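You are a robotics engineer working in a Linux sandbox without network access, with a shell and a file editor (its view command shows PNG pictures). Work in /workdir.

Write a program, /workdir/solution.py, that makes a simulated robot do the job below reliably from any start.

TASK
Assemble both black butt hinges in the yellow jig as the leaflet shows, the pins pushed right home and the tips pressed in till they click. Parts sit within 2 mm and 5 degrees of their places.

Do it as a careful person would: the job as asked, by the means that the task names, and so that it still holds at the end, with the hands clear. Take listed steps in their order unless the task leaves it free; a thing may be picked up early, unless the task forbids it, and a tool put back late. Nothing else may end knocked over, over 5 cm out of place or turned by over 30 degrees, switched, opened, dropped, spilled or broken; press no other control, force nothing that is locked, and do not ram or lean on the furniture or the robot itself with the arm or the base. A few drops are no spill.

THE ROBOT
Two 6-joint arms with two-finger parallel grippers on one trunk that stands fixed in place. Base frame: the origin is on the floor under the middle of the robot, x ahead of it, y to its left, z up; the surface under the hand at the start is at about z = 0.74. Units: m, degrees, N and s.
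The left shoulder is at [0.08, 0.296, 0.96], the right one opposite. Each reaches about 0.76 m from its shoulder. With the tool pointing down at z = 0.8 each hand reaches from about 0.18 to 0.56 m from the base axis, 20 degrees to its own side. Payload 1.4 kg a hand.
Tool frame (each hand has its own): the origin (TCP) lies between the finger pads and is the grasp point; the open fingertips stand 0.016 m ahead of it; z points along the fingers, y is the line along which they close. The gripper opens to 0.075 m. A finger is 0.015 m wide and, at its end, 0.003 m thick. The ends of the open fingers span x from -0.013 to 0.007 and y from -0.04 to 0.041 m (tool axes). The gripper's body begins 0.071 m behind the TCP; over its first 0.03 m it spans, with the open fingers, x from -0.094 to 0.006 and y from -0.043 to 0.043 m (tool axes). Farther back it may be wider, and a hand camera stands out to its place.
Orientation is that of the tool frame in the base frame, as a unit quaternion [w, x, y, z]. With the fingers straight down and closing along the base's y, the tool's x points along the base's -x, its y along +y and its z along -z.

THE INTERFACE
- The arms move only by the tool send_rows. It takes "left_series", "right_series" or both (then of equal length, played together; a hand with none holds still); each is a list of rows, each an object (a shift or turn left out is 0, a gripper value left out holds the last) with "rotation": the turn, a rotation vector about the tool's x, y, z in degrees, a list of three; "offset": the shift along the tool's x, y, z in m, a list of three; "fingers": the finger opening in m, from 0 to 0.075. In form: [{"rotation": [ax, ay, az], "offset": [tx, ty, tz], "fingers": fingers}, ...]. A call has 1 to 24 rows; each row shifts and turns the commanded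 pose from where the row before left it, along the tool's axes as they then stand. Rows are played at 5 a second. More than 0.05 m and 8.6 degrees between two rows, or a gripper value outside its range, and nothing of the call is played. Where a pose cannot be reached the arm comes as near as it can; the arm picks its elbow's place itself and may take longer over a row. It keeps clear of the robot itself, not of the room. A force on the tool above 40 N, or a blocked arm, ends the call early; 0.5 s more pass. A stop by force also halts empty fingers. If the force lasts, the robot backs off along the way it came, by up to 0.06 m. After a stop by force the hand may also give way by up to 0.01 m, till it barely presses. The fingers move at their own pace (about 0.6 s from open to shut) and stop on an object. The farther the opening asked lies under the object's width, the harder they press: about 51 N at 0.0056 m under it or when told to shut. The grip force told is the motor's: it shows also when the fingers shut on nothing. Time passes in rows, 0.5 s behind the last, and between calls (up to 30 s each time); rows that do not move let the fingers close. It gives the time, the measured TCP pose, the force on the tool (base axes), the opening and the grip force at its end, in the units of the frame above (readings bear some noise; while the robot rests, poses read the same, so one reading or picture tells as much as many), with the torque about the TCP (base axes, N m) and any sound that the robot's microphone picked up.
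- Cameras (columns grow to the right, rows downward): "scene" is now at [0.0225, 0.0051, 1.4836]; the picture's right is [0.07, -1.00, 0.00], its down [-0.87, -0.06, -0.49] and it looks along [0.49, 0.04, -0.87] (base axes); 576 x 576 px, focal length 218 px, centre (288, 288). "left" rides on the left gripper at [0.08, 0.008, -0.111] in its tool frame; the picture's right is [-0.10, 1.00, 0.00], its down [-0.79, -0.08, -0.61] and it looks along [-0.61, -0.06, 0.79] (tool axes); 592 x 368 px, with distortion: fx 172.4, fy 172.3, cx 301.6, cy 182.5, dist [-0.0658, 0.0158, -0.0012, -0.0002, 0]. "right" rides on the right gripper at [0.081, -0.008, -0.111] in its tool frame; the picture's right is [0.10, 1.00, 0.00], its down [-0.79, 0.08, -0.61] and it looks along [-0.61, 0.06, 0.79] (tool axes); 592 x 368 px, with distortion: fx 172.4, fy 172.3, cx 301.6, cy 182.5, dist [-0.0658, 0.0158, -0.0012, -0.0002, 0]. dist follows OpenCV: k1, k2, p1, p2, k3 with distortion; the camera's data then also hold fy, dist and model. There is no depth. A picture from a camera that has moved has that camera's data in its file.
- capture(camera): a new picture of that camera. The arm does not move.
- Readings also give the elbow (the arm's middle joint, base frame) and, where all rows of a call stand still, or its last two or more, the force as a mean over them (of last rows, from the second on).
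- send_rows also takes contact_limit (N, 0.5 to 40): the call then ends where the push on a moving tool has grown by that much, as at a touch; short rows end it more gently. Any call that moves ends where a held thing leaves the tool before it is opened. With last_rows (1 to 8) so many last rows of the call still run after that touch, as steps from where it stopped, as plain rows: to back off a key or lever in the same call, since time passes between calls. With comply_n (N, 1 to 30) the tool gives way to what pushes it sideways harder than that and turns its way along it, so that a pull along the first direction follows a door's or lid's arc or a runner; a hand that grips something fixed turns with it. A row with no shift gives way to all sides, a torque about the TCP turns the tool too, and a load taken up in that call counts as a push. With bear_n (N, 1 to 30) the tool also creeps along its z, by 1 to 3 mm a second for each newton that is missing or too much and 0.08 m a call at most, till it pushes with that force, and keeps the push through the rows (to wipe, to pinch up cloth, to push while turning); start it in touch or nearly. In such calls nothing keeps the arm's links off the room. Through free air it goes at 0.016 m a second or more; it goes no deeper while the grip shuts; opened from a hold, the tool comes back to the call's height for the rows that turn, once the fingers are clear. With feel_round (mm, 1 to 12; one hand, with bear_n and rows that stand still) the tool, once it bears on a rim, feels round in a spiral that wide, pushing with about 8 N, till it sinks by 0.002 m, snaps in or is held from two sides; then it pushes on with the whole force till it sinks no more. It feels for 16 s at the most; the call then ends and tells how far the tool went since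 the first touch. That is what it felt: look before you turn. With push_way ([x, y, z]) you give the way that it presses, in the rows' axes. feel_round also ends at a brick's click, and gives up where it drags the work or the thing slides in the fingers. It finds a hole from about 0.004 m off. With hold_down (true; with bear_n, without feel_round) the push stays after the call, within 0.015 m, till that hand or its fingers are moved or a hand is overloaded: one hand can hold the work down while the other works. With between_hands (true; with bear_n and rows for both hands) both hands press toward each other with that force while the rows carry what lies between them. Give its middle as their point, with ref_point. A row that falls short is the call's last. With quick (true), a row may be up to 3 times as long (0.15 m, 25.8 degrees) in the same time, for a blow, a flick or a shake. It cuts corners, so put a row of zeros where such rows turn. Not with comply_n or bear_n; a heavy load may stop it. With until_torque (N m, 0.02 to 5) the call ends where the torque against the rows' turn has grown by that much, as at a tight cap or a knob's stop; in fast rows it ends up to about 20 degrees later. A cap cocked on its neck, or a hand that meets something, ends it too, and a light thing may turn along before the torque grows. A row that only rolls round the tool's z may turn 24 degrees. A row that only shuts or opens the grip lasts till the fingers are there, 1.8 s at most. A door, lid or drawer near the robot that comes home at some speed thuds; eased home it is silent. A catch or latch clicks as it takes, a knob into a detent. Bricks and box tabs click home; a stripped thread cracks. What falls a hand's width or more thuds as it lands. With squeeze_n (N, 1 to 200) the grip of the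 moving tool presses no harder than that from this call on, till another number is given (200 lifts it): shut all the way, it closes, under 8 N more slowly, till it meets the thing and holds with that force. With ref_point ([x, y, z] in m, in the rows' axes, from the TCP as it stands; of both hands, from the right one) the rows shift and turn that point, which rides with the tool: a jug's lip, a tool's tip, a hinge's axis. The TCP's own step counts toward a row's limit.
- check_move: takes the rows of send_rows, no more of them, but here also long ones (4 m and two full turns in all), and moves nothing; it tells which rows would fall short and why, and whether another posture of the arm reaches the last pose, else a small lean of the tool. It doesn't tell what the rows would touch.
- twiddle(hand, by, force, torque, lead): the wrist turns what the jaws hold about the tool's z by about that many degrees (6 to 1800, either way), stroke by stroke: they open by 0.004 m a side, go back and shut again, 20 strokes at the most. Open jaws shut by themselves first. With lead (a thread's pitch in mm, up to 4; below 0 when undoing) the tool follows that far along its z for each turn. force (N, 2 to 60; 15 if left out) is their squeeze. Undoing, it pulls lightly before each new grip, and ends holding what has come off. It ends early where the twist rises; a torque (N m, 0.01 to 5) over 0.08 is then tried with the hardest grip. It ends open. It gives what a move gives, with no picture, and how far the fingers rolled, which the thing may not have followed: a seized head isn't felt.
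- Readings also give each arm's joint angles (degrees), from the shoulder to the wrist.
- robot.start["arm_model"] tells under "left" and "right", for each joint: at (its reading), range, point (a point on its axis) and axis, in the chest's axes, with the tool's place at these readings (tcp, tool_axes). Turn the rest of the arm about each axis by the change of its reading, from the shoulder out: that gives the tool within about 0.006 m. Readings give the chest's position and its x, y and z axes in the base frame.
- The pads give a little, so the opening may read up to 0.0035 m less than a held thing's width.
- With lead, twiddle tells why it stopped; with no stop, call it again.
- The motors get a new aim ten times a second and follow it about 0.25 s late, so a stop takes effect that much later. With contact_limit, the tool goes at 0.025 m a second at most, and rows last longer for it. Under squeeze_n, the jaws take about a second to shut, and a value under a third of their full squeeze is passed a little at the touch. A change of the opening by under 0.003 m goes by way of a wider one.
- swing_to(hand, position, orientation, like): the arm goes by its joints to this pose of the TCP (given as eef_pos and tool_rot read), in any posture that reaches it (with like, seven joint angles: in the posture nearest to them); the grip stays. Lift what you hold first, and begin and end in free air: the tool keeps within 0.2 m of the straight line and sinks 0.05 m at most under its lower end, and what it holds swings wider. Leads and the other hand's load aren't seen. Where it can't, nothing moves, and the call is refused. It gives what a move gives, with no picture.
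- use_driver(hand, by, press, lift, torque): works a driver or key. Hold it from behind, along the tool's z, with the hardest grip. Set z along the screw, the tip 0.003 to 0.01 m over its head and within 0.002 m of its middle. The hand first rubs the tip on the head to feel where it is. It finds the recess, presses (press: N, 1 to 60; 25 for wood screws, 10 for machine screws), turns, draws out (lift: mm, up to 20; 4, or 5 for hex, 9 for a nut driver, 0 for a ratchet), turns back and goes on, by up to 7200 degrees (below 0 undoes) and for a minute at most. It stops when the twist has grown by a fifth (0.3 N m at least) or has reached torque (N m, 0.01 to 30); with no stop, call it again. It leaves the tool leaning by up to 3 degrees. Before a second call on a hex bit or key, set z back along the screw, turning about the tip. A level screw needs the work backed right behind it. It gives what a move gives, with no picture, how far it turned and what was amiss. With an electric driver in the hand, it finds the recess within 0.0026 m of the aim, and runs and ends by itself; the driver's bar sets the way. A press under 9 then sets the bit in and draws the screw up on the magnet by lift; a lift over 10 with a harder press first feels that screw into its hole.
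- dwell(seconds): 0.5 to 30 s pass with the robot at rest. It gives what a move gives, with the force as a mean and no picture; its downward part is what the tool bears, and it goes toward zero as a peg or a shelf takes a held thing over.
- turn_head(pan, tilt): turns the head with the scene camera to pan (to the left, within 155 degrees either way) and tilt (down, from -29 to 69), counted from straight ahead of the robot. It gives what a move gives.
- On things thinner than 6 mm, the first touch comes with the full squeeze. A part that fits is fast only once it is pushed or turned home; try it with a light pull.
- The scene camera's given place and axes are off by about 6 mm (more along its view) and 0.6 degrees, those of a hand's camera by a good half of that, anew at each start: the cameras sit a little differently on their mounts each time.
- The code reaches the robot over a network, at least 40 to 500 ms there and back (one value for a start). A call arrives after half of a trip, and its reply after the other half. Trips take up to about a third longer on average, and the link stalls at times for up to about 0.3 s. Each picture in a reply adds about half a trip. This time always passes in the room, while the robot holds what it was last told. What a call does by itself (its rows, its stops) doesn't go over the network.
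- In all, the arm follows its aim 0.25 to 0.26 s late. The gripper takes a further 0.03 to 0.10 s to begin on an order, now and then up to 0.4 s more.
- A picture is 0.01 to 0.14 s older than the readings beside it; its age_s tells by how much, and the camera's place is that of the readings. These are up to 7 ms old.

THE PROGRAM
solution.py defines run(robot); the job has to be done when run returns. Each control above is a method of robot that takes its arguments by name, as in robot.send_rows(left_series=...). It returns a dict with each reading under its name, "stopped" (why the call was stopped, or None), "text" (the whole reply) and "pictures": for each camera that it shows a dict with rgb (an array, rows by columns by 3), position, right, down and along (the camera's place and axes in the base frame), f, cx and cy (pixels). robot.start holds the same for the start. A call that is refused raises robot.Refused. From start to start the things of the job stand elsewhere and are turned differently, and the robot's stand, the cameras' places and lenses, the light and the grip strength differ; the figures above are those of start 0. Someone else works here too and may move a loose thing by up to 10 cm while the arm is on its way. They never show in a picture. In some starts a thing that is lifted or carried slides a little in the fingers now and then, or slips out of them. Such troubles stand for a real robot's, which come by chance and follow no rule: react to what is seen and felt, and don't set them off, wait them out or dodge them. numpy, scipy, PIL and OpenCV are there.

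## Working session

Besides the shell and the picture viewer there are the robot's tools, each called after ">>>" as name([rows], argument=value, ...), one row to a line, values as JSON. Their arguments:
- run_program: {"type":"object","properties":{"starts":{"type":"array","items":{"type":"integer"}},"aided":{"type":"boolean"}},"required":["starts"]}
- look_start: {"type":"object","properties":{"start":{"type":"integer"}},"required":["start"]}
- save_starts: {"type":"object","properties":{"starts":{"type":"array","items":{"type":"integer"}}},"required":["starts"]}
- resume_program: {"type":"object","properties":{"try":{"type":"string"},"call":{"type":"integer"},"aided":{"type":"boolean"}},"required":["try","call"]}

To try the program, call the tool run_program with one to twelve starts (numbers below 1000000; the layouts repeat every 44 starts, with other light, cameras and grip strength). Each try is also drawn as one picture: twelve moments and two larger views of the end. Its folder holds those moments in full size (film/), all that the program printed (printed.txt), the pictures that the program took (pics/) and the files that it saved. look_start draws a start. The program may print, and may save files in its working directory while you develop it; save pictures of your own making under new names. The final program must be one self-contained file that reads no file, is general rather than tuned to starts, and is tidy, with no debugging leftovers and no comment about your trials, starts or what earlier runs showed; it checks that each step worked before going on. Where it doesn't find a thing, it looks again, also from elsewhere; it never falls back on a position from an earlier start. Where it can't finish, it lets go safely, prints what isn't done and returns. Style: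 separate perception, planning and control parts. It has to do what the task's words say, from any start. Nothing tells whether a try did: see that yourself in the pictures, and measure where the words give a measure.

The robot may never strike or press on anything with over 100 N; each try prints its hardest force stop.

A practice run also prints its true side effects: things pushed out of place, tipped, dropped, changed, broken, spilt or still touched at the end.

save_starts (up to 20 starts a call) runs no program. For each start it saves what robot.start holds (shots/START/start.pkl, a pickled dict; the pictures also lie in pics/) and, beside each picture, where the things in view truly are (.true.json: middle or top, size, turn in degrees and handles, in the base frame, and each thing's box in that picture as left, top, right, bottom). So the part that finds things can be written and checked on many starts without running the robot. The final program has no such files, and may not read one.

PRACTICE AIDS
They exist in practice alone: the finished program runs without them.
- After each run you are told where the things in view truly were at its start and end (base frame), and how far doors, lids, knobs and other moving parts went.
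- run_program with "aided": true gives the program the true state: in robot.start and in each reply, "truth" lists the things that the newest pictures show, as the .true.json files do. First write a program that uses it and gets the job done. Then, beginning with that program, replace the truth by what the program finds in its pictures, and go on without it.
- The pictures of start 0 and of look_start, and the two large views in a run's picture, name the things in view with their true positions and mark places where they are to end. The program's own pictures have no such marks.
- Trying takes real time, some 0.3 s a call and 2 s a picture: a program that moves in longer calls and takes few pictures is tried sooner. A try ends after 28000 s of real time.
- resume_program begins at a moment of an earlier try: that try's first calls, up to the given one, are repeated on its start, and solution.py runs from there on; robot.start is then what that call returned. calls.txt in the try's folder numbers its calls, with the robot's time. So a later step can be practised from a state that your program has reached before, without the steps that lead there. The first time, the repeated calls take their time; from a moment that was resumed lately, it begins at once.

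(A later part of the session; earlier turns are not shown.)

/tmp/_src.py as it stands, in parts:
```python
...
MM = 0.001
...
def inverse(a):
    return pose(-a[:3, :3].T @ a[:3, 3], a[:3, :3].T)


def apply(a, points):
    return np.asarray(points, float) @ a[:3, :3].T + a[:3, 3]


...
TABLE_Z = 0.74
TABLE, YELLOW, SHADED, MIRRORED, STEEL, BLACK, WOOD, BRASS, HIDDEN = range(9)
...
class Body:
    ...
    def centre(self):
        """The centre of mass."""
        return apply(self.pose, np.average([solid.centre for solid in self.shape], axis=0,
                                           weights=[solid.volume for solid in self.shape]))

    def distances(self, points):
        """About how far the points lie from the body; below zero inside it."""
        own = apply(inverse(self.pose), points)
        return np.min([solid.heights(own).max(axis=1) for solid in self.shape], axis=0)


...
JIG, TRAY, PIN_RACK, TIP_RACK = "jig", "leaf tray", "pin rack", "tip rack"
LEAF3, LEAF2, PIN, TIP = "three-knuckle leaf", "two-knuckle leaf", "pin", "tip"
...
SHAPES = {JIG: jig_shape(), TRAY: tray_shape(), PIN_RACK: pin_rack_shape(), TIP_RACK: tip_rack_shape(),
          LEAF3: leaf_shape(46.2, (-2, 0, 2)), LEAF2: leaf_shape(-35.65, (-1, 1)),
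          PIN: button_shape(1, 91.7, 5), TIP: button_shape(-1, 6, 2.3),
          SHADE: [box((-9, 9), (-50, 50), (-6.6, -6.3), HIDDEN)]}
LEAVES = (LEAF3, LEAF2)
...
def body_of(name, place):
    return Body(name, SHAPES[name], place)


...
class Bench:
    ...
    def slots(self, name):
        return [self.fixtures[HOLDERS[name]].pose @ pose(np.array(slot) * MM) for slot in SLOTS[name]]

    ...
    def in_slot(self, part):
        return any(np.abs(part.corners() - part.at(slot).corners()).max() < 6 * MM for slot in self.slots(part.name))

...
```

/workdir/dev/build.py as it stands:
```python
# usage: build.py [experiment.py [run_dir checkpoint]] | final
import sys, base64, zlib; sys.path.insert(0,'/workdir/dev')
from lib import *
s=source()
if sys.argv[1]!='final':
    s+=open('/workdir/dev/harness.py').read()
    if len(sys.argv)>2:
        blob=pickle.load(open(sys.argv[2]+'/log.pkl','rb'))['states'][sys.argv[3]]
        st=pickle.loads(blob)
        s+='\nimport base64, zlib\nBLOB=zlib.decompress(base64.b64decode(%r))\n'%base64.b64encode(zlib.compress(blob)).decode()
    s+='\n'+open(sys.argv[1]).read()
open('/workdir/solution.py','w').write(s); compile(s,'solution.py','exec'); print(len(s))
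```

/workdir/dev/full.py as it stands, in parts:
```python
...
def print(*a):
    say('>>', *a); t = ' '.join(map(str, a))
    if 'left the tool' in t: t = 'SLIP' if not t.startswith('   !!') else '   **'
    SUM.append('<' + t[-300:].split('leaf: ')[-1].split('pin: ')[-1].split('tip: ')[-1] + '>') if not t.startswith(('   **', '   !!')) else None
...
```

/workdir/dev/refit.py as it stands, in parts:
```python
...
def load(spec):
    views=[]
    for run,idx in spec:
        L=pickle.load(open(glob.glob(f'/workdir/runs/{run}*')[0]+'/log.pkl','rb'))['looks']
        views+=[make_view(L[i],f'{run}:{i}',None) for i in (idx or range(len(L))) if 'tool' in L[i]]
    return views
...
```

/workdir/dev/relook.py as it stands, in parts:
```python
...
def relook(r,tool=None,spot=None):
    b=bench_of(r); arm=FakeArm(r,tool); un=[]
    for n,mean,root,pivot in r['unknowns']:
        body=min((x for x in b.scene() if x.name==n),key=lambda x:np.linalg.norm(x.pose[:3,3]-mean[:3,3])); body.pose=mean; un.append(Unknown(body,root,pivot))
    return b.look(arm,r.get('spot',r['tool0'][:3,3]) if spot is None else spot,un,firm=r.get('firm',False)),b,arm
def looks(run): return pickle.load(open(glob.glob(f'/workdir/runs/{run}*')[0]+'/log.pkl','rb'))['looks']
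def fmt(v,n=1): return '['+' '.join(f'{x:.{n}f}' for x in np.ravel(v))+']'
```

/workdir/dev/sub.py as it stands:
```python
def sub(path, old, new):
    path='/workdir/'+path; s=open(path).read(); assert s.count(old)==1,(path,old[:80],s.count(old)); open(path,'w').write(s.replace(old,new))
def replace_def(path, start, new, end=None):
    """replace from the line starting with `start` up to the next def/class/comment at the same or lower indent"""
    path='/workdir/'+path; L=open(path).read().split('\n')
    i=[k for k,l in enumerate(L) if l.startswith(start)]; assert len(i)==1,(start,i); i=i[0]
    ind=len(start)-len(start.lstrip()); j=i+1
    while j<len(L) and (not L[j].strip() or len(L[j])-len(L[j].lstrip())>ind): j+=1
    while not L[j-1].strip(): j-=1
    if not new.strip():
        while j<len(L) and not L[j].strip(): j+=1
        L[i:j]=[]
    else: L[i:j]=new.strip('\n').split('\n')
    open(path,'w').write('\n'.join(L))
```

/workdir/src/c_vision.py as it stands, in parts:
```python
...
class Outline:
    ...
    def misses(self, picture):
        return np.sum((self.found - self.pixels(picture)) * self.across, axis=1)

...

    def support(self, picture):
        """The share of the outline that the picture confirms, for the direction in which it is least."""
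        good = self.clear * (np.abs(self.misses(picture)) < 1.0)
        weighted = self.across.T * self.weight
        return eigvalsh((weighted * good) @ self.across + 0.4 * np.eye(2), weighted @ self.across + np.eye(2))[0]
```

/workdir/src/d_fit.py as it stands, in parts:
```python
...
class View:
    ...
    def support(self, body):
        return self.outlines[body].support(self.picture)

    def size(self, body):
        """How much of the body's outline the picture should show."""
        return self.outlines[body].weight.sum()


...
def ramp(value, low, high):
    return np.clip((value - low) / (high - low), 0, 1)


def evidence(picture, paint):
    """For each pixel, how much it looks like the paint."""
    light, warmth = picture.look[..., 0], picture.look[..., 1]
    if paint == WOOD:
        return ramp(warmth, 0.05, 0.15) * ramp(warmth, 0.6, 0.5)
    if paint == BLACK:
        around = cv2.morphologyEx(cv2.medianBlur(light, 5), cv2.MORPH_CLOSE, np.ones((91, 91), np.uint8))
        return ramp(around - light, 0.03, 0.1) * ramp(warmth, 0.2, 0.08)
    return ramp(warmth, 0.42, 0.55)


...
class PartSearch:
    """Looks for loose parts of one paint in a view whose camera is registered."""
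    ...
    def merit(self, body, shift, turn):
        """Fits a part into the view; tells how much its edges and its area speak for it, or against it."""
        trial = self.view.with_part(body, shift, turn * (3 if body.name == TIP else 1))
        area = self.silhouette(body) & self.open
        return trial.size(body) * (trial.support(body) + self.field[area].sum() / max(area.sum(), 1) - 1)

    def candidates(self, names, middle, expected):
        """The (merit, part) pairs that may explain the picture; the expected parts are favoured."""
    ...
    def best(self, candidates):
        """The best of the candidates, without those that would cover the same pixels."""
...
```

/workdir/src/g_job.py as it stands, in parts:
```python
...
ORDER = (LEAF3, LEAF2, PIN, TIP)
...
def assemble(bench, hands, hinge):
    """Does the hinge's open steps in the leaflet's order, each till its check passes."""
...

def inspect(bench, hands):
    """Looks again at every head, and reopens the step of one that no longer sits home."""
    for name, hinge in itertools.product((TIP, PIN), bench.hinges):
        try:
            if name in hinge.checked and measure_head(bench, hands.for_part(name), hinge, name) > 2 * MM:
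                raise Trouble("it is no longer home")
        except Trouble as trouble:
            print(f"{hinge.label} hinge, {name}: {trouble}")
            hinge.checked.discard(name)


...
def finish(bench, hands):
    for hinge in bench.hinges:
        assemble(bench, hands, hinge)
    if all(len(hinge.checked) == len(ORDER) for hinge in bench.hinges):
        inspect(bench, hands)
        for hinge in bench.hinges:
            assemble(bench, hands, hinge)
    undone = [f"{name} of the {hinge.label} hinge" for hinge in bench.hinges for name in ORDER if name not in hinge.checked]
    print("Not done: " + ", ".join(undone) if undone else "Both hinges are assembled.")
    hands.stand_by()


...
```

View /tmp/a.png

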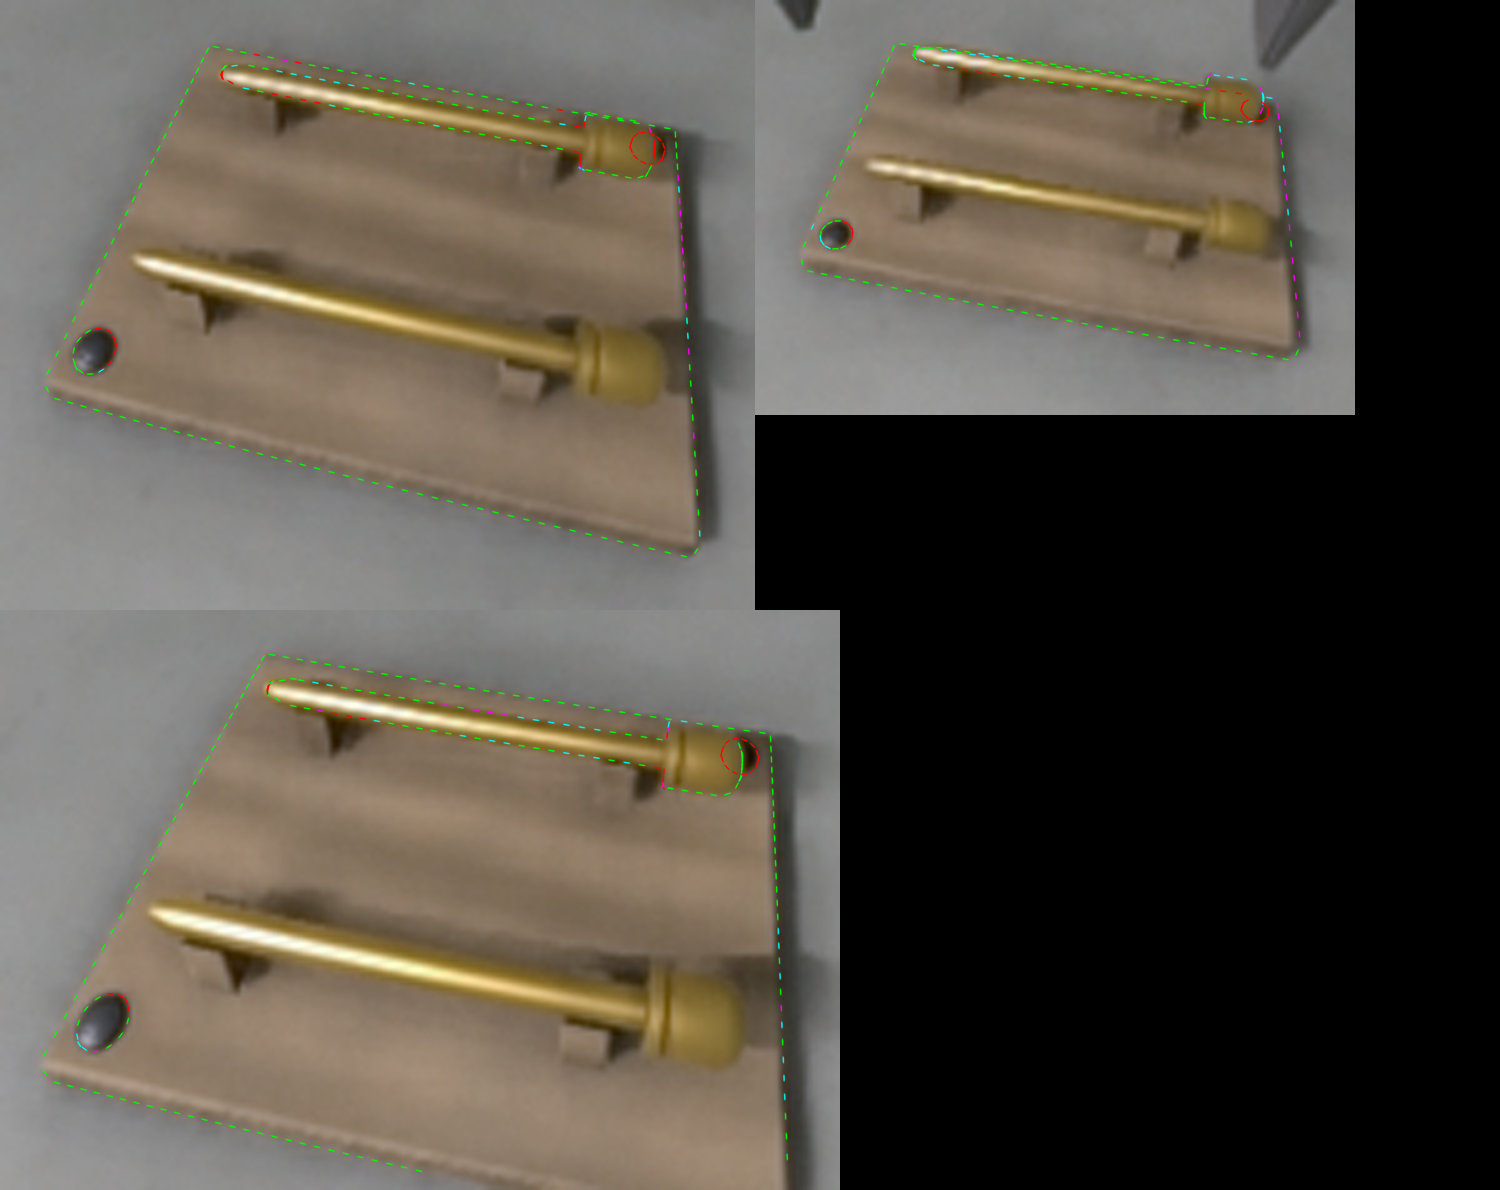

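```bash
cd /workdir; python3 - <<'E'
import sys; sys.path.insert(0,'dev')
from sub import *
p='src/d_fit.py'
sub(p,'''    return ramp(warmth, 0.42, 0.55)
''','''    gleam = ramp(light - cv2.blur(light, (25, 25)), 0.05, 0.1) * ramp(warmth, 0.1, 0.2) if paint == BRASS else 0
    return np.maximum(ramp(warmth, 0.42, 0.55), gleam)
''')
sub(p,'''        return trial.size(body) * (trial.support(body) + self.field[area].sum() / max(area.sum(), 1) - 1)
''','''        edges = trial.outlines[body].confirmed(self.picture) @ (0.7, 0.3)
        return (trial.size(body) * (edges + self.field[area].sum() / max(area.sum(), 1) - 1.05)
                - 0.5 * np.sum(trial.unknowns[0].steps ** 2))
''')
sub(p,'''        return self.outlines[body].support(self.picture)
''','''        return self.outlines[body].confirmed(self.picture)[0]
''')
replace_def('src/c_vision.py','    def support(self, picture):','''
    def confirmed(self, picture):
        """The share of the outline that the picture confirms, in the directions in which it is least and most."""
        good = self.clear * (np.abs(self.misses(picture)) < 1.0)
        weighted = self.across.T * self.weight
        return eigvalsh((weighted * good) @ self.across + 0.4 * np.eye(2), weighted @ self.across + np.eye(2))
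''')
E
cat > dev/t_survey.py <<'E'
# re-runs all logged surveys of aided runs, and compares with the truth
import sys; sys.path.insert(0,'/workdir/dev')
from relook import *
from multiprocessing import Pool
OWN={LEAF3: (19.6, 0, 0), LEAF2: (-14.6, 0, 0), PIN: (0, 38, 0), TIP: (0, 5, 0)}
def one(run):
    L=looks(run); i=0; out=[]
    steps=[n for n in pickle.load(open(glob.glob(f'/workdir/runs/{run}*')[0]+'/log.pkl','rb'))['notes']]
    kind={}; cur=None
    for n in steps:
        if n.startswith('==='): cur=n[4:].rsplit(' c',1)[0]
        if n.startswith('L'): kind[int(n.split()[0][1:])]=cur
    for i,r in enumerate(L):
        if r['where']!='survey' or 'tool' not in r or not r.get('truth'): continue
        if i and L[i-1]['where']=='survey' and np.allclose(L[i-1]['spot'],r['spot']) : continue
        name=kind[i]; names=LEAVES if name in LEAVES else (name,); spot=r['spot']; paint=SHAPES[name][0].paint
        try: view,b,arm=relook(r)
        except Trouble as t: out.append(f'{i}:{t}'); continue
        ex=[body_of(k,s) for k in names for s in b.slots(k) if np.abs(s[:3,3]-spot).max()<0.22]
        S=PartSearch(view,paint); c=[(m,p) for m,p in S.candidates(names,spot,ex) if b.leaflet.distances(p.centre()[None])[0]>-0.02]; found=S.best(c); two=''
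        if any(not b.in_slot(p) for p in found) and L[i+1]['where']=='survey':
            S2=PartSearch(relook(L[i+1])[0],paint); c=[(m+1.5*S2.merit(p,0.6,1),p) for m,p in c]; found=S.best(c); two='+'
        jig=b.fixtures[JIG].pose; tj=np.r_[np.round((jig[:2,3]-(0.45,0.03))/0.05)*0.05+(0.45,0.03),TABLE_Z]
        known=[x for x in b.loose if x.name in names]
        T=[t for t in r['truth'] if any(k in t['name'] for k in names)]; s=[]
        mine=lambda p: apply(inverse(jig)@p.pose,np.array(OWN[p.name])*MM)+tj
        for p in found+known:
            cand=[t for t in T if p.name in t['name']]
            t=min(cand,key=lambda t:np.linalg.norm(t['centre']-mine(p)),default=None); e=np.linalg.norm(t['centre']-mine(p))*1000 if t else 999
            if e<20: T.remove(t)
            if p in found: s.append(f"{[m for m,q in c if q is p][0]:.0f}"+('' if b.in_slot(p) else 's')+(f'(ERR {e:.0f})' if e>4.5 else ''))
        s+=[f'MISS{fmt((t["centre"]-tj)*1000,0)}' for t in T if np.abs(np.array(t['centre'])-spot).max()<0.2]
        out.append(f'{i}{name[:2]}{two}:'+','.join(s))
    return run+' '+'  '.join(out)
runs=sorted(os.path.basename(d) for a in sys.argv[1:] for d in glob.glob(f'/workdir/runs/{a}*'))
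with Pool(2) as P:
    for s in P.imap(one,runs): print(s)
E
sed -i 's/o\.support(view.picture)/o.confirmed(view.picture)[0]/' dev/*.py; export OMP_NUM_THREADS=1 OPENBLAS_NUM_THREADS=1; time python3 dev/t_survey.py 020 023 025
```

```text
020_start0 0th:111(ERR 6),108(ERR 8),103(ERR 5),95(ERR 7)  11tw:115(ERR 8),112(ERR 6),105(ERR 7)  20pi:61,55  30ti:18(ERR 5),18(ERR 5)  39th:122(ERR 8),104(ERR 7)  48tw:124(ERR 8)  59pi:54  64pi:59  80ti:16(ERR 5)
020_start17 0th+:241,177,120,86s  9th+:65s  11th+:63s,MISS[-36 233 24]  13th+:62s,MISS[-36 233 24]
020_start39 0th:113,105,94,87  9tw:109,108,65  20tw+:29s(ERR 9)  46tw:113,103,72  56tw+:21s(ERR 9)  57tw:MISS[41 0 30]  62tw+:36s(ERR 14)  67tw+:45s  72tw+:46s,14s(ERR 414)  77th:108,69  86tw+:57s  91tw+:45s  104pi:63,60  121ti:18,13
023_start25 0th:125,113,51,44  10tw:128,120,42  23pi:83,34  34ti:15,12  43th:128,42  53tw:133  64pi:62  74ti:14
025_start104 0th:112,109,82,47  9tw:121,111,44  18pi:84,59  30ti:15,15  39th:105,50  49tw:105  58pi:66  69ti:16
025_start110 0th+:224s,176,175,111(ERR 5)  6th+:204s,186s,85(ERR 5),MISS[-36 367 24]  18tw+:237s,181,129(ERR 5)  28pi:74,57  44ti:17,17  55th:116,91  65tw:110  76pi:51  81pi:66  91ti:18
025_start17 0th+:242,171,117,81s  13th+:141s  18th+:140s  28tw:131,109,65  37pi:74,30  56ti:21,14  78th:137,64  87tw:134  96pi:62  107ti:21
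025_start37 0th:120,94,93,33  10tw:124,88,29  21pi:77,67  38ti:19,17  49th:83,31  59tw:93  70pi:73  80ti:18
025_start39 0th:110,99,97,87  5th+:187s  16tw:108,100,78  27pi:76,70  54ti:19,13  64th:111,93  74tw:90  84pi:63  94ti:18
025_start9 0th:149,108,85,63  9tw:136,104,66  18pi:69,23  21pi:70,30  23pi:93,41  38pi:67,36  41pi:81,33  44pi:76,43  46pi:92,39  59ti:13,7  69th:106,66  79tw:103  88pi:37  90pi:39  101ti:7
real	1m38.148s
user	3m2.547s
sys	0m1.886s
```

```bash
cd /workdir; python3 - <<'E'
import sys; sys.path.insert(0,'dev')
from sub import *
p='src/g_job.py'
replace_def(p,'def inspect(','''
def inspect(bench, hands):
    """Does the checks of the heads again, since later steps may have jarred them; the pins, which sit looser, come last."""
    for name, hinge in itertools.product((TIP, PIN), bench.hinges):
        if name in hinge.checked:
            hinge.checked.remove(name)
            assemble(bench, hands, hinge)
''')
sub(p,'''    if all(len(hinge.checked) == len(ORDER) for hinge in bench.hinges):
        inspect(bench, hands)
        for hinge in bench.hinges:
            assemble(bench, hands, hinge)
''','''    inspect(bench, hands)
''')
E
python3 dev/build.py dev/full.py runs/025_start17 704
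```

```text
3231271
```

>>> resume_program(try="025_start17", call=704, aided=true)

```text
start 17: the program ran to its end; ended at 1035 s after 63 calls; force stops 0; side effects: none; picture: runs/026_start17/film.png
truly, at the start (base frame, m): three-knuckle leaf middle [0.597, 0.247, 0.764], turned 8.0 degrees; two-knuckle leaf middle [0.514, 0.247, 0.764], turned 179.0 degrees; button-head pin middle [0.531, -0.452, 0.764], turned 10.0 degrees; three-knuckle leaf middle [0.581, 0.113, 0.764], turned 9.0 degrees; two-knuckle leaf middle [0.514, 0.113, 0.764], turned 179.0 degrees; button-head pin middle [0.579, -0.452, 0.764], turned 10.0 degrees; button tip middle [0.415, 0.146, 0.763], turned 90.0 degrees; button tip middle [0.415, 0.09, 0.763], turned 90.0 degrees
truly, at the end (base frame, m): three-knuckle leaf middle [0.531, -0.129, 0.778], turned 90.0 degrees; two-knuckle leaf middle [0.471, -0.12, 0.771], turned 155.0 degrees; button-head pin middle [0.605, -0.134, 0.77], turned 1.0 degrees; three-knuckle leaf middle [0.624, -0.12, 0.77], turned -10.0 degrees; two-knuckle leaf middle [0.59, -0.12, 0.77], turned -179.0 degrees; button-head pin middle [0.479, -0.201, 0.759], turned 13.0 degrees; button tip middle [0.494, -0.079, 0.77], turned -3.0 degrees; button tip middle [0.618, -0.06, 0.758], turned 69.0 degrees; leaflet middle [0.772, -0.238, 0.873], turned -103.0 degrees
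|t g5.6 P <the tip is no longer in the hinge> |t stray stray stray noplan noplan <no grip reaches the one at [ 0.499 -0.112  0.774]> <the tip is not where it was> |t stray stray noplan noplan <no grip reaches the one at [ 0.516 -0.068  0.774]> noplan noplan <no grip reaches the one at [ 0.496 -0.143  0.774]> stray stray stray noplan noplan <no grip reaches the one at [ 0.492 -0.107  0.776]> noplan noplan <no grip reaches the one at [ 0.495 -0.138  0.774]> noplan noplan <no grip reaches the one at [ 0.482 -0.062  0.781]> stray stray stray noplan noplan <no grip reaches the one at [ 0.508 -0.149  0.774]> noplan noplan <no grip reaches the one at [ 0.504 -0.07   0.774]> noplan noplan <no grip reaches the one at [ 0.482 -0.151  0.783]> stray stray stray noplan noplan <no grip reaches the one at [ 0.497 -0.105  0.774]> noplan noplan <no grip reaches the one at [ 0.494 -0.142  0.776]> <the tip is not where it was> |t ABORT calls=63 t=1035.2
```

```bash
cd /workdir; python3 dev/build.py dev/full.py
```

```text
99759
```

>>> run_program(starts=[200,201,202,203,204,205,206,207,208,209,210,211], aided=true)

```text
start 200: the program ran to its end; ended at 538 s after 415 calls; force stops 0; side effects: none; picture: runs/027_start200/film.png
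truly, at the start (base frame, m): three-knuckle leaf middle [0.547, 0.297, 0.764], turned 8.0 degrees; two-knuckle leaf middle [0.464, 0.297, 0.764], turned 179.0 degrees; button-head pin middle [0.481, -0.402, 0.764], turned 10.0 degrees; three-knuckle leaf middle [0.528, 0.161, 0.764], turned 6.0 degrees; two-knuckle leaf middle [0.464, 0.163, 0.764], turned 179.0 degrees; button-head pin middle [0.529, -0.402, 0.764], turned 10.0 degrees; button tip middle [0.365, 0.196, 0.763], turned 90.0 degrees; button tip middle [0.365, 0.14, 0.763], turned 90.0 degrees; leaflet middle [0.731, 0.007, 0.873], turned -90.0 degrees
truly, at the end (base frame, m): three-knuckle leaf middle [0.454, -0.07, 0.77], turned 3.0 degrees; two-knuckle leaf middle [0.42, -0.07, 0.77], turned -180.0 degrees; button-head pin middle [0.555, -0.083, 0.77], turned 0.0 degrees; three-knuckle leaf middle [0.575, -0.07, 0.77], turned 6.0 degrees; two-knuckle leaf middle [0.541, -0.07, 0.77], turned -179.0 degrees; button-head pin middle [0.435, -0.083, 0.77], turned 179.0 degrees; button tip middle [0.434, -0.014, 0.77], turned 171.0 degrees; button tip middle [0.555, -0.015, 0.77], turned 178.0 degrees; leaflet middle [0.731, 0.007, 0.873], turned -90.0 degrees
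|3 stray |2 (s40 l4>16) |p P g-0.1 |t 5! snap11 P g-0.8 |3 |2 (s15 l4>8) |p P g-0.2 |t snap9 P g-0.5 |t g-0.8 |t g-0.4 |p g0.3 |p g0.5 <Both hinges are assembled.> calls=415 t=538.4

start 201: the program ran to its end; ended at 682 s after 588 calls; force stops 0; side effects: none; picture: runs/027_start201/film.png
truly, at the start (base frame, m): three-knuckle leaf middle [0.597, 0.297, 0.764], turned 8.0 degrees; two-knuckle leaf middle [0.514, 0.297, 0.764], turned 179.0 degrees; button-head pin middle [0.531, -0.402, 0.764], turned 10.0 degrees; three-knuckle leaf middle [0.597, 0.163, 0.764], turned 8.0 degrees; two-knuckle leaf middle [0.514, 0.163, 0.764], turned 179.0 degrees; button-head pin middle [0.579, -0.402, 0.764], turned 10.0 degrees; button tip middle [0.415, 0.196, 0.763], turned 90.0 degrees; button tip middle [0.415, 0.14, 0.763], turned 90.0 degrees
truly, at the end (base frame, m): three-knuckle leaf middle [0.504, -0.07, 0.77], turned -2.0 degrees; two-knuckle leaf middle [0.47, -0.07, 0.77], turned -179.0 degrees; button-head pin middle [0.605, -0.083, 0.77], turned 0.0 degrees; three-knuckle leaf middle [0.625, -0.07, 0.77], turned -1.0 degrees; two-knuckle leaf middle [0.59, -0.07, 0.77], turned 179.0 degrees; button-head pin middle [0.485, -0.083, 0.77], turned 0.0 degrees; button tip middle [0.484, -0.015, 0.77], turned 177.0 degrees; button tip middle [0.605, -0.015, 0.77], turned 180.0 degrees; leaflet middle [0.819, -0.137, 0.873], turned -89.0 degrees
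|3 slid4mm2d@L4 slid4mm2d@L5 |2 (s40 l8>28) 4! sway- |p P g0.3 |t snap12 P g-0.4 |3 slid3mm1d@L48 |2 (s25 l4>12) 9! sway+ |p <SLIP> |p stray P g0.5 |t snap8 P g-0.9 |t g-0.4 |t g-1.0 |p g0.8 P g0.4 |p g1.5 P g0.1 <Both hinges are assembled.> calls=588 t=682.1

start 202: the program ran to its end; ended at 635 s after 501 calls; force stops 0; side effects: none; picture: runs/027_start202/film.png
truly, at the start (base frame, m): three-knuckle leaf middle [0.597, 0.397, 0.764], turned 8.0 degrees; two-knuckle leaf middle [0.514, 0.397, 0.764], turned 179.0 degrees; button-head pin middle [0.531, -0.302, 0.764], turned 10.0 degrees; three-knuckle leaf middle [0.597, 0.263, 0.764], turned 8.0 degrees; two-knuckle leaf middle [0.522, 0.262, 0.764], turned 180.0 degrees; button-head pin middle [0.579, -0.302, 0.764], turned 10.0 degrees; button tip middle [0.415, 0.296, 0.763], turned 90.0 degrees; button tip middle [0.415, 0.24, 0.763], turned 90.0 degrees
truly, at the end (base frame, m): three-knuckle leaf middle [0.504, 0.03, 0.77], turned 5.0 degrees; two-knuckle leaf middle [0.47, 0.03, 0.77], turned -180.0 degrees; button-head pin middle [0.605, 0.017, 0.77], turned 0.0 degrees; three-knuckle leaf middle [0.625, 0.03, 0.77], turned 0.0 degrees; two-knuckle leaf middle [0.59, 0.03, 0.77], turned -178.0 degrees; button-head pin middle [0.485, 0.017, 0.77], turned 73.0 degrees; button tip middle [0.484, 0.086, 0.77], turned 67.0 degrees; button tip middle [0.604, 0.085, 0.77], turned 179.0 degrees; leaflet middle [0.795, -0.007, 0.873], turned -91.0 degrees
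|3 slid3mm3d@L6 slid3mm3d@L7 |2 stray (s25 l4>20) 4! sway+ |p P g0.0 |t snap11 P g-0.9 |3 |2 (s5 l4>4) 12! sway+ |p P g-0.1 |t P snap11 P g-0.6 |t g-0.9 |t g-0.8 |p g1.1 P g0.5 |p g0.5 <Both hinges are assembled.> calls=501 t=635.2

start 203: the program ran to its end; ended at 507 s after 419 calls; force stops 0; side effects: none; picture: runs/027_start203/film.png
truly, at the start (base frame, m): three-knuckle leaf middle [0.497, 0.397, 0.764], turned 8.0 degrees; two-knuckle leaf middle [0.414, 0.397, 0.764], turned 179.0 degrees; button-head pin middle [0.431, -0.302, 0.764], turned 10.0 degrees; three-knuckle leaf middle [0.497, 0.263, 0.764], turned 8.0 degrees; two-knuckle leaf middle [0.414, 0.263, 0.764], turned 179.0 degrees; button-head pin middle [0.479, -0.302, 0.764], turned 10.0 degrees; button tip middle [0.315, 0.296, 0.763], turned 90.0 degrees; button tip middle [0.315, 0.24, 0.763], turned 90.0 degrees; leaflet middle [0.685, 0.031, 0.873], turned -91.0 degrees
truly, at the end (base frame, m): three-knuckle leaf middle [0.404, 0.03, 0.77], turned -14.0 degrees; two-knuckle leaf middle [0.37, 0.03, 0.77], turned 180.0 degrees; button-head pin middle [0.505, 0.017, 0.77], turned 5.0 degrees; three-knuckle leaf middle [0.524, 0.03, 0.77], turned -12.0 degrees; two-knuckle leaf middle [0.49, 0.03, 0.77], turned -180.0 degrees; button-head pin middle [0.385, 0.017, 0.77], turned 176.0 degrees; button tip middle [0.383, 0.085, 0.77], turned 174.0 degrees; button tip middle [0.504, 0.085, 0.77], turned 10.0 degrees; leaflet middle [0.685, 0.031, 0.873], turned -91.0 degrees
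|3 |2 (s10 l4>8) 11! sway+ |p P g-0.2 |t snap10 P g-0.9 |3 |2 (s0 l0>-0) 13! sway+ |p P g-0.4 |t snap10 P g0.3 0! P g-0.8 |t g-0.7 |t g-0.6 |p g0.5 |p g0.6 <Both hinges are assembled.> calls=419 t=506.8

start 204: the program ran to its end; ended at 605 s after 427 calls; force stops 0; side effects: none; picture: runs/027_start204/film.png
truly, at the start (base frame, m): three-knuckle leaf middle [0.497, 0.447, 0.764], turned 8.0 degrees; two-knuckle leaf middle [0.414, 0.447, 0.764], turned 179.0 degrees; button-head pin middle [0.431, -0.252, 0.764], turned 10.0 degrees; three-knuckle leaf middle [0.497, 0.313, 0.764], turned 8.0 degrees; two-knuckle leaf middle [0.414, 0.313, 0.764], turned 179.0 degrees; button-head pin middle [0.479, -0.252, 0.764], turned 10.0 degrees; button tip middle [0.315, 0.346, 0.763], turned 90.0 degrees; button tip middle [0.315, 0.29, 0.763], turned 90.0 degrees
truly, at the end (base frame, m): three-knuckle leaf middle [0.404, 0.08, 0.77], turned 1.0 degrees; two-knuckle leaf middle [0.37, 0.08, 0.77], turned -180.0 degrees; button-head pin middle [0.505, 0.067, 0.77], turned 1.0 degrees; three-knuckle leaf middle [0.524, 0.08, 0.77], turned -21.0 degrees; two-knuckle leaf middle [0.49, 0.08, 0.77], turned -180.0 degrees; button-head pin middle [0.385, 0.067, 0.77], turned 2.0 degrees; button tip middle [0.384, 0.135, 0.77], turned 175.0 degrees; button tip middle [0.504, 0.135, 0.77], turned 18.0 degrees; leaflet middle [0.72, 0.153, 0.873], turned -91.0 degrees
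|3 |2 (s5 l4>4) 12! sway+ |p P g0.1 |t snap10 P g-1.1 |3 |2 (s0 l-8>-8) |p P g0.0 |t snap10 P g-1.1 |t g-1.0 |t g-1.3 |p g0.6 |p g0.7 <Both hinges are assembled.> calls=427 t=605.3

start 205: the program ran to its end; ended at 597 s after 430 calls; force stops 0; side effects: none; picture: runs/027_start205/film.png
truly, at the start (base frame, m): three-knuckle leaf middle [0.597, 0.297, 0.764], turned 8.0 degrees; two-knuckle leaf middle [0.514, 0.297, 0.764], turned 179.0 degrees; button-head pin middle [0.531, -0.402, 0.764], turned 10.0 degrees; three-knuckle leaf middle [0.597, 0.163, 0.764], turned 8.0 degrees; two-knuckle leaf middle [0.514, 0.163, 0.764], turned 179.0 degrees; button-head pin middle [0.579, -0.402, 0.764], turned 10.0 degrees; button tip middle [0.415, 0.196, 0.763], turned 90.0 degrees; button tip middle [0.415, 0.14, 0.763], turned 90.0 degrees
truly, at the end (base frame, m): three-knuckle leaf middle [0.504, -0.07, 0.771], turned -24.0 degrees; two-knuckle leaf middle [0.47, -0.07, 0.77], turned -180.0 degrees; button-head pin middle [0.605, -0.083, 0.77], turned 0.0 degrees; three-knuckle leaf middle [0.625, -0.07, 0.77], turned -16.0 degrees; two-knuckle leaf middle [0.59, -0.07, 0.77], turned -180.0 degrees; button-head pin middle [0.485, -0.083, 0.77], turned -180.0 degrees; button tip middle [0.484, -0.015, 0.77], turned 42.0 degrees; button tip middle [0.605, -0.015, 0.77], turned 179.0 degrees; leaflet middle [0.815, -0.051, 0.873], turned -90.0 degrees
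|3 |2 (s40 l4>20) |p P g0.1 |t snap11 P g-0.3 |3 |2 (s20 l4>8) 10! sway+ |p P g-0.1 |t 5! snap10 P g-0.8 |t g-0.3 |t g-0.8 |p g0.5 |p g0.6 <Both hinges are assembled.> calls=430 t=597.0

start 206: the program ran to its end; ended at 734 s after 506 calls; force stops 0; side effects: none; picture: runs/027_start206/film.png
truly, at the start (base frame, m): three-knuckle leaf middle [0.497, 0.397, 0.764], turned 8.0 degrees; two-knuckle leaf middle [0.414, 0.397, 0.764], turned 179.0 degrees; button-head pin middle [0.431, -0.302, 0.764], turned 10.0 degrees; three-knuckle leaf middle [0.497, 0.263, 0.764], turned 8.0 degrees; two-knuckle leaf middle [0.414, 0.263, 0.764], turned 179.0 degrees; button-head pin middle [0.479, -0.302, 0.764], turned 10.0 degrees; button tip middle [0.315, 0.296, 0.763], turned 90.0 degrees; button tip middle [0.315, 0.24, 0.763], turned 90.0 degrees; leaflet middle [0.681, -0.05, 0.873], turned -89.0 degrees
truly, at the end (base frame, m): three-knuckle leaf middle [0.404, 0.03, 0.77], turned -8.0 degrees; two-knuckle leaf middle [0.37, 0.03, 0.77], turned -179.0 degrees; button-head pin middle [0.505, 0.017, 0.77], turned 1.0 degrees; three-knuckle leaf middle [0.524, 0.03, 0.77], turned -19.0 degrees; two-knuckle leaf middle [0.49, 0.03, 0.77], turned -180.0 degrees; button-head pin middle [0.385, 0.017, 0.77], turned 1.0 degrees; button tip middle [0.384, 0.085, 0.77], turned 8.0 degrees; button tip middle [0.504, 0.085, 0.77], turned 27.0 degrees; leaflet middle [0.681, -0.05, 0.873], turned -89.0 degrees
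|3 |2 (s10 l4>8) |p <SLIP> |p none none stray <something is in the right hand's way> <putting back: something is in the right hand's way> 34! |p stray P g0.8 P g0.0 |t 5! snap11 P g-0.9 |3 |2 (s0 l0>-0) 11! sway+ |p P g-0.1 |t snap11 P g-1.1 |t g-0.9 |t g-1.0 |p g0.6 |p g0.9 P g0.2 <Both hinges are assembled.> calls=506 t=734.0

start 207: the program ran to its end; ended at 605 s after 509 calls; force stops 0; side effects: none; picture: runs/027_start207/film.png
truly, at the start (base frame, m): three-knuckle leaf middle [0.597, 0.397, 0.764], turned 8.0 degrees; two-knuckle leaf middle [0.514, 0.397, 0.764], turned 179.0 degrees; button-head pin middle [0.531, -0.302, 0.764], turned 10.0 degrees; three-knuckle leaf middle [0.597, 0.263, 0.764], turned 8.0 degrees; two-knuckle leaf middle [0.518, 0.264, 0.764], turned 180.0 degrees; button-head pin middle [0.579, -0.302, 0.764], turned 10.0 degrees; button tip middle [0.415, 0.296, 0.763], turned 90.0 degrees; button tip middle [0.415, 0.24, 0.763], turned 90.0 degrees
truly, at the end (base frame, m): three-knuckle leaf middle [0.504, 0.03, 0.77], turned 2.0 degrees; two-knuckle leaf middle [0.47, 0.03, 0.77], turned 180.0 degrees; button-head pin middle [0.605, 0.017, 0.77], turned 1.0 degrees; three-knuckle leaf middle [0.625, 0.03, 0.77], turned -1.0 degrees; two-knuckle leaf middle [0.59, 0.03, 0.77], turned -176.0 degrees; button-head pin middle [0.485, 0.017, 0.77], turned 173.0 degrees; button tip middle [0.484, 0.085, 0.77], turned 4.0 degrees; button tip middle [0.605, 0.085, 0.77], turned 179.0 degrees; leaflet middle [0.78, -0.076, 0.873], turned -101.0 degrees
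|3 |2 (s25 l4>20) |p P g-0.2 |t 5! snap10 P g-0.6 |3 |2 (s10 l4>4) 13! sway+ |p P g-0.7 |t snap11 P g-0.9 |t g-0.6 |t g-0.9 |p g0.7 P g0.4 |p g1.0 P g-0.3 <Both hinges are assembled.> calls=509 t=605.3

start 208: the program ran to its end; ended at 652 s after 437 calls; force stops 0; side effects: none; picture: runs/027_start208/film.png
truly, at the start (base frame, m): three-knuckle leaf middle [0.497, 0.347, 0.764], turned 8.0 degrees; two-knuckle leaf middle [0.414, 0.347, 0.764], turned 179.0 degrees; button-head pin middle [0.431, -0.352, 0.764], turned 10.0 degrees; three-knuckle leaf middle [0.497, 0.213, 0.764], turned 8.0 degrees; two-knuckle leaf middle [0.414, 0.213, 0.764], turned 179.0 degrees; button-head pin middle [0.479, -0.352, 0.764], turned 10.0 degrees; button tip middle [0.315, 0.246, 0.763], turned 90.0 degrees; button tip middle [0.315, 0.19, 0.763], turned 90.0 degrees; leaflet middle [0.698, -0.049, 0.873], turned -96.0 degrees
truly, at the end (base frame, m): three-knuckle leaf middle [0.405, -0.02, 0.77], turned 1.0 degrees; two-knuckle leaf middle [0.37, -0.02, 0.77], turned 179.0 degrees; button-head pin middle [0.505, -0.033, 0.77], turned 1.0 degrees; three-knuckle leaf middle [0.524, -0.02, 0.77], turned 4.0 degrees; two-knuckle leaf middle [0.49, -0.02, 0.77], turned -180.0 degrees; button-head pin middle [0.385, -0.033, 0.77], turned 1.0 degrees; button tip middle [0.384, 0.036, 0.77], turned 107.0 degrees; button tip middle [0.504, 0.035, 0.77], turned 4.0 degrees; leaflet middle [0.698, -0.049, 0.873], turned -96.0 degrees
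|3 |2 (s25 l4>8) |p P g-0.1 |t 5! snap10 P g-0.5 |3 |2 (s0 l0>0) 13! sway+ |p P g-0.3 |t 5! snap10 P g-0.5 |t g-0.7 |t g-0.2 |p g0.6 |p g0.8 P g0.2 <Both hinges are assembled.> calls=437 t=652.2

start 209: the program ran to its end; ended at 742 s after 487 calls; force stops 0; side effects: none; picture: runs/027_start209/film.png
truly, at the start (base frame, m): three-knuckle leaf middle [0.597, 0.397, 0.764], turned 8.0 degrees; two-knuckle leaf middle [0.514, 0.397, 0.764], turned 179.0 degrees; button-head pin middle [0.531, -0.302, 0.764], turned 10.0 degrees; three-knuckle leaf middle [0.597, 0.263, 0.764], turned 8.0 degrees; two-knuckle leaf middle [0.514, 0.263, 0.764], turned 179.0 degrees; button-head pin middle [0.579, -0.302, 0.764], turned 10.0 degrees; button tip middle [0.415, 0.296, 0.763], turned 90.0 degrees; button tip middle [0.415, 0.24, 0.763], turned 90.0 degrees
truly, at the end (base frame, m): three-knuckle leaf middle [0.505, 0.03, 0.77], turned -3.0 degrees; two-knuckle leaf middle [0.47, 0.03, 0.77], turned -177.0 degrees; button-head pin middle [0.605, 0.017, 0.77], turned 1.0 degrees; three-knuckle leaf middle [0.625, 0.03, 0.77], turned -9.0 degrees; two-knuckle leaf middle [0.591, 0.03, 0.77], turned -178.0 degrees; button-head pin middle [0.485, 0.017, 0.77], turned -180.0 degrees; button tip middle [0.485, 0.086, 0.77], turned 8.0 degrees; button tip middle [0.604, 0.085, 0.77], turned 178.0 degrees; leaflet middle [0.795, 0.077, 0.873], turned -94.0 degrees
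|3 slid1mm4d@L5 |2 (s35 l4>20) <SLIP> |2 (s35 l4>20) |p 23! P <something is in the right hand's way> |p g-0.3 |t snap11 P g-0.8 |3 |2 (s10 l4>8) 10! sway+ |p P g-0.3 |t 5! snap8 P g-0.6 |t g-0.8 |t g-0.7 |p g2.1 P g0.3 |p g0.5 <Both hinges are assembled.> calls=487 t=742.3

start 210: the program ran to its end; ended at 628 s after 468 calls; force stops 0; side effects: none; picture: runs/027_start210/film.png
truly, at the start (base frame, m): three-knuckle leaf middle [0.447, 0.397, 0.764], turned 8.0 degrees; two-knuckle leaf middle [0.364, 0.397, 0.764], turned 179.0 degrees; button-head pin middle [0.381, -0.302, 0.764], turned 10.0 degrees; three-knuckle leaf middle [0.447, 0.263, 0.764], turned 8.0 degrees; two-knuckle leaf middle [0.364, 0.263, 0.764], turned 179.0 degrees; button-head pin middle [0.429, -0.302, 0.764], turned 10.0 degrees; button tip middle [0.265, 0.296, 0.763], turned 90.0 degrees; button tip middle [0.265, 0.24, 0.763], turned 90.0 degrees; leaflet middle [0.635, 0.031, 0.873], turned -100.0 degrees
truly, at the end (base frame, m): three-knuckle leaf middle [0.354, 0.03, 0.77], turned 2.0 degrees; two-knuckle leaf middle [0.32, 0.03, 0.77], turned -179.0 degrees; button-head pin middle [0.455, 0.017, 0.77], turned 2.0 degrees; three-knuckle leaf middle [0.474, 0.03, 0.77], turned -2.0 degrees; two-knuckle leaf middle [0.44, 0.03, 0.77], turned -179.0 degrees; button-head pin middle [0.335, 0.017, 0.77], turned 179.0 degrees; button tip middle [0.334, 0.085, 0.77], turned 177.0 degrees; button tip middle [0.454, 0.085, 0.77], turned -1.0 degrees; leaflet middle [0.635, 0.031, 0.873], turned -100.0 degrees
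|3 |2 (s5 l0>-0) 12! sway+ |p P g0.1 |t <SLIP> |t stray snap11 P g-1.1 |3 |2 (s0 l0>0) slid1mm4d@L59 11! sway+ |p P g0.1 |t snap10 P g-0.9 |t g-0.9 |t g-0.9 |p g1.3 P g0.3 |p g1.1 -0! P g0.2 <Both hinges are assembled.> calls=468 t=628.3

start 211: the program ran to its end; ended at 480 s after 415 calls; force stops 0; side effects: none; picture: runs/027_start211/film.png
truly, at the start (base frame, m): three-knuckle leaf middle [0.447, 0.297, 0.764], turned 8.0 degrees; two-knuckle leaf middle [0.364, 0.297, 0.764], turned 179.0 degrees; button-head pin middle [0.381, -0.402, 0.764], turned 10.0 degrees; three-knuckle leaf middle [0.447, 0.163, 0.764], turned 8.0 degrees; two-knuckle leaf middle [0.364, 0.163, 0.764], turned 179.0 degrees; button-head pin middle [0.429, -0.402, 0.764], turned 10.0 degrees; button tip middle [0.265, 0.196, 0.763], turned 90.0 degrees; button tip middle [0.265, 0.14, 0.763], turned 90.0 degrees; leaflet middle [0.663, 0.023, 0.873], turned -91.0 degrees
truly, at the end (base frame, m): three-knuckle leaf middle [0.354, -0.07, 0.77], turned 5.0 degrees; two-knuckle leaf middle [0.32, -0.07, 0.77], turned -179.0 degrees; button-head pin middle [0.455, -0.083, 0.77], turned 1.0 degrees; three-knuckle leaf middle [0.474, -0.07, 0.77], turned -18.0 degrees; two-knuckle leaf middle [0.44, -0.07, 0.77], turned -179.0 degrees; button-head pin middle [0.335, -0.083, 0.77], turned -180.0 degrees; button tip middle [0.334, -0.015, 0.77], turned 176.0 degrees; button tip middle [0.454, -0.015, 0.77], turned 174.0 degrees; leaflet middle [0.663, 0.023, 0.873], turned -91.0 degrees
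|3 |2 (s15 l4>8) |p P g-0.3 |t snap9 P g-0.9 |3 |2 (s0 l0>0) |p P g-0.3 |t 5! snap11 P g-0.7 |t g-0.7 |t g-0.9 |p g0.3 |p g0.4 <Both hinges are assembled.> calls=415 t=480.2
```

```bash
cd /workdir && wc -l src/*.py && ls runs | tail -30
```

```text
   90 src/a_base.py
  248 src/b_shapes.py
  169 src/c_vision.py
  363 src/d_fit.py
  235 src/e_plan.py
  171 src/f_control.py
  544 src/g_job.py
 1820 total
024_start101
024_start102
024_start103
024_start104
024_start105
024_start106
024_start107
024_start108
024_start109
024_start110
024_start111
025_start104
025_start110
025_start17
025_start37
025_start39
025_start9
026_start17
027_start200
027_start201
027_start202
027_start203
027_start204
027_start205
027_start206
027_start207
027_start208
027_start209
027_start210
027_start211
```

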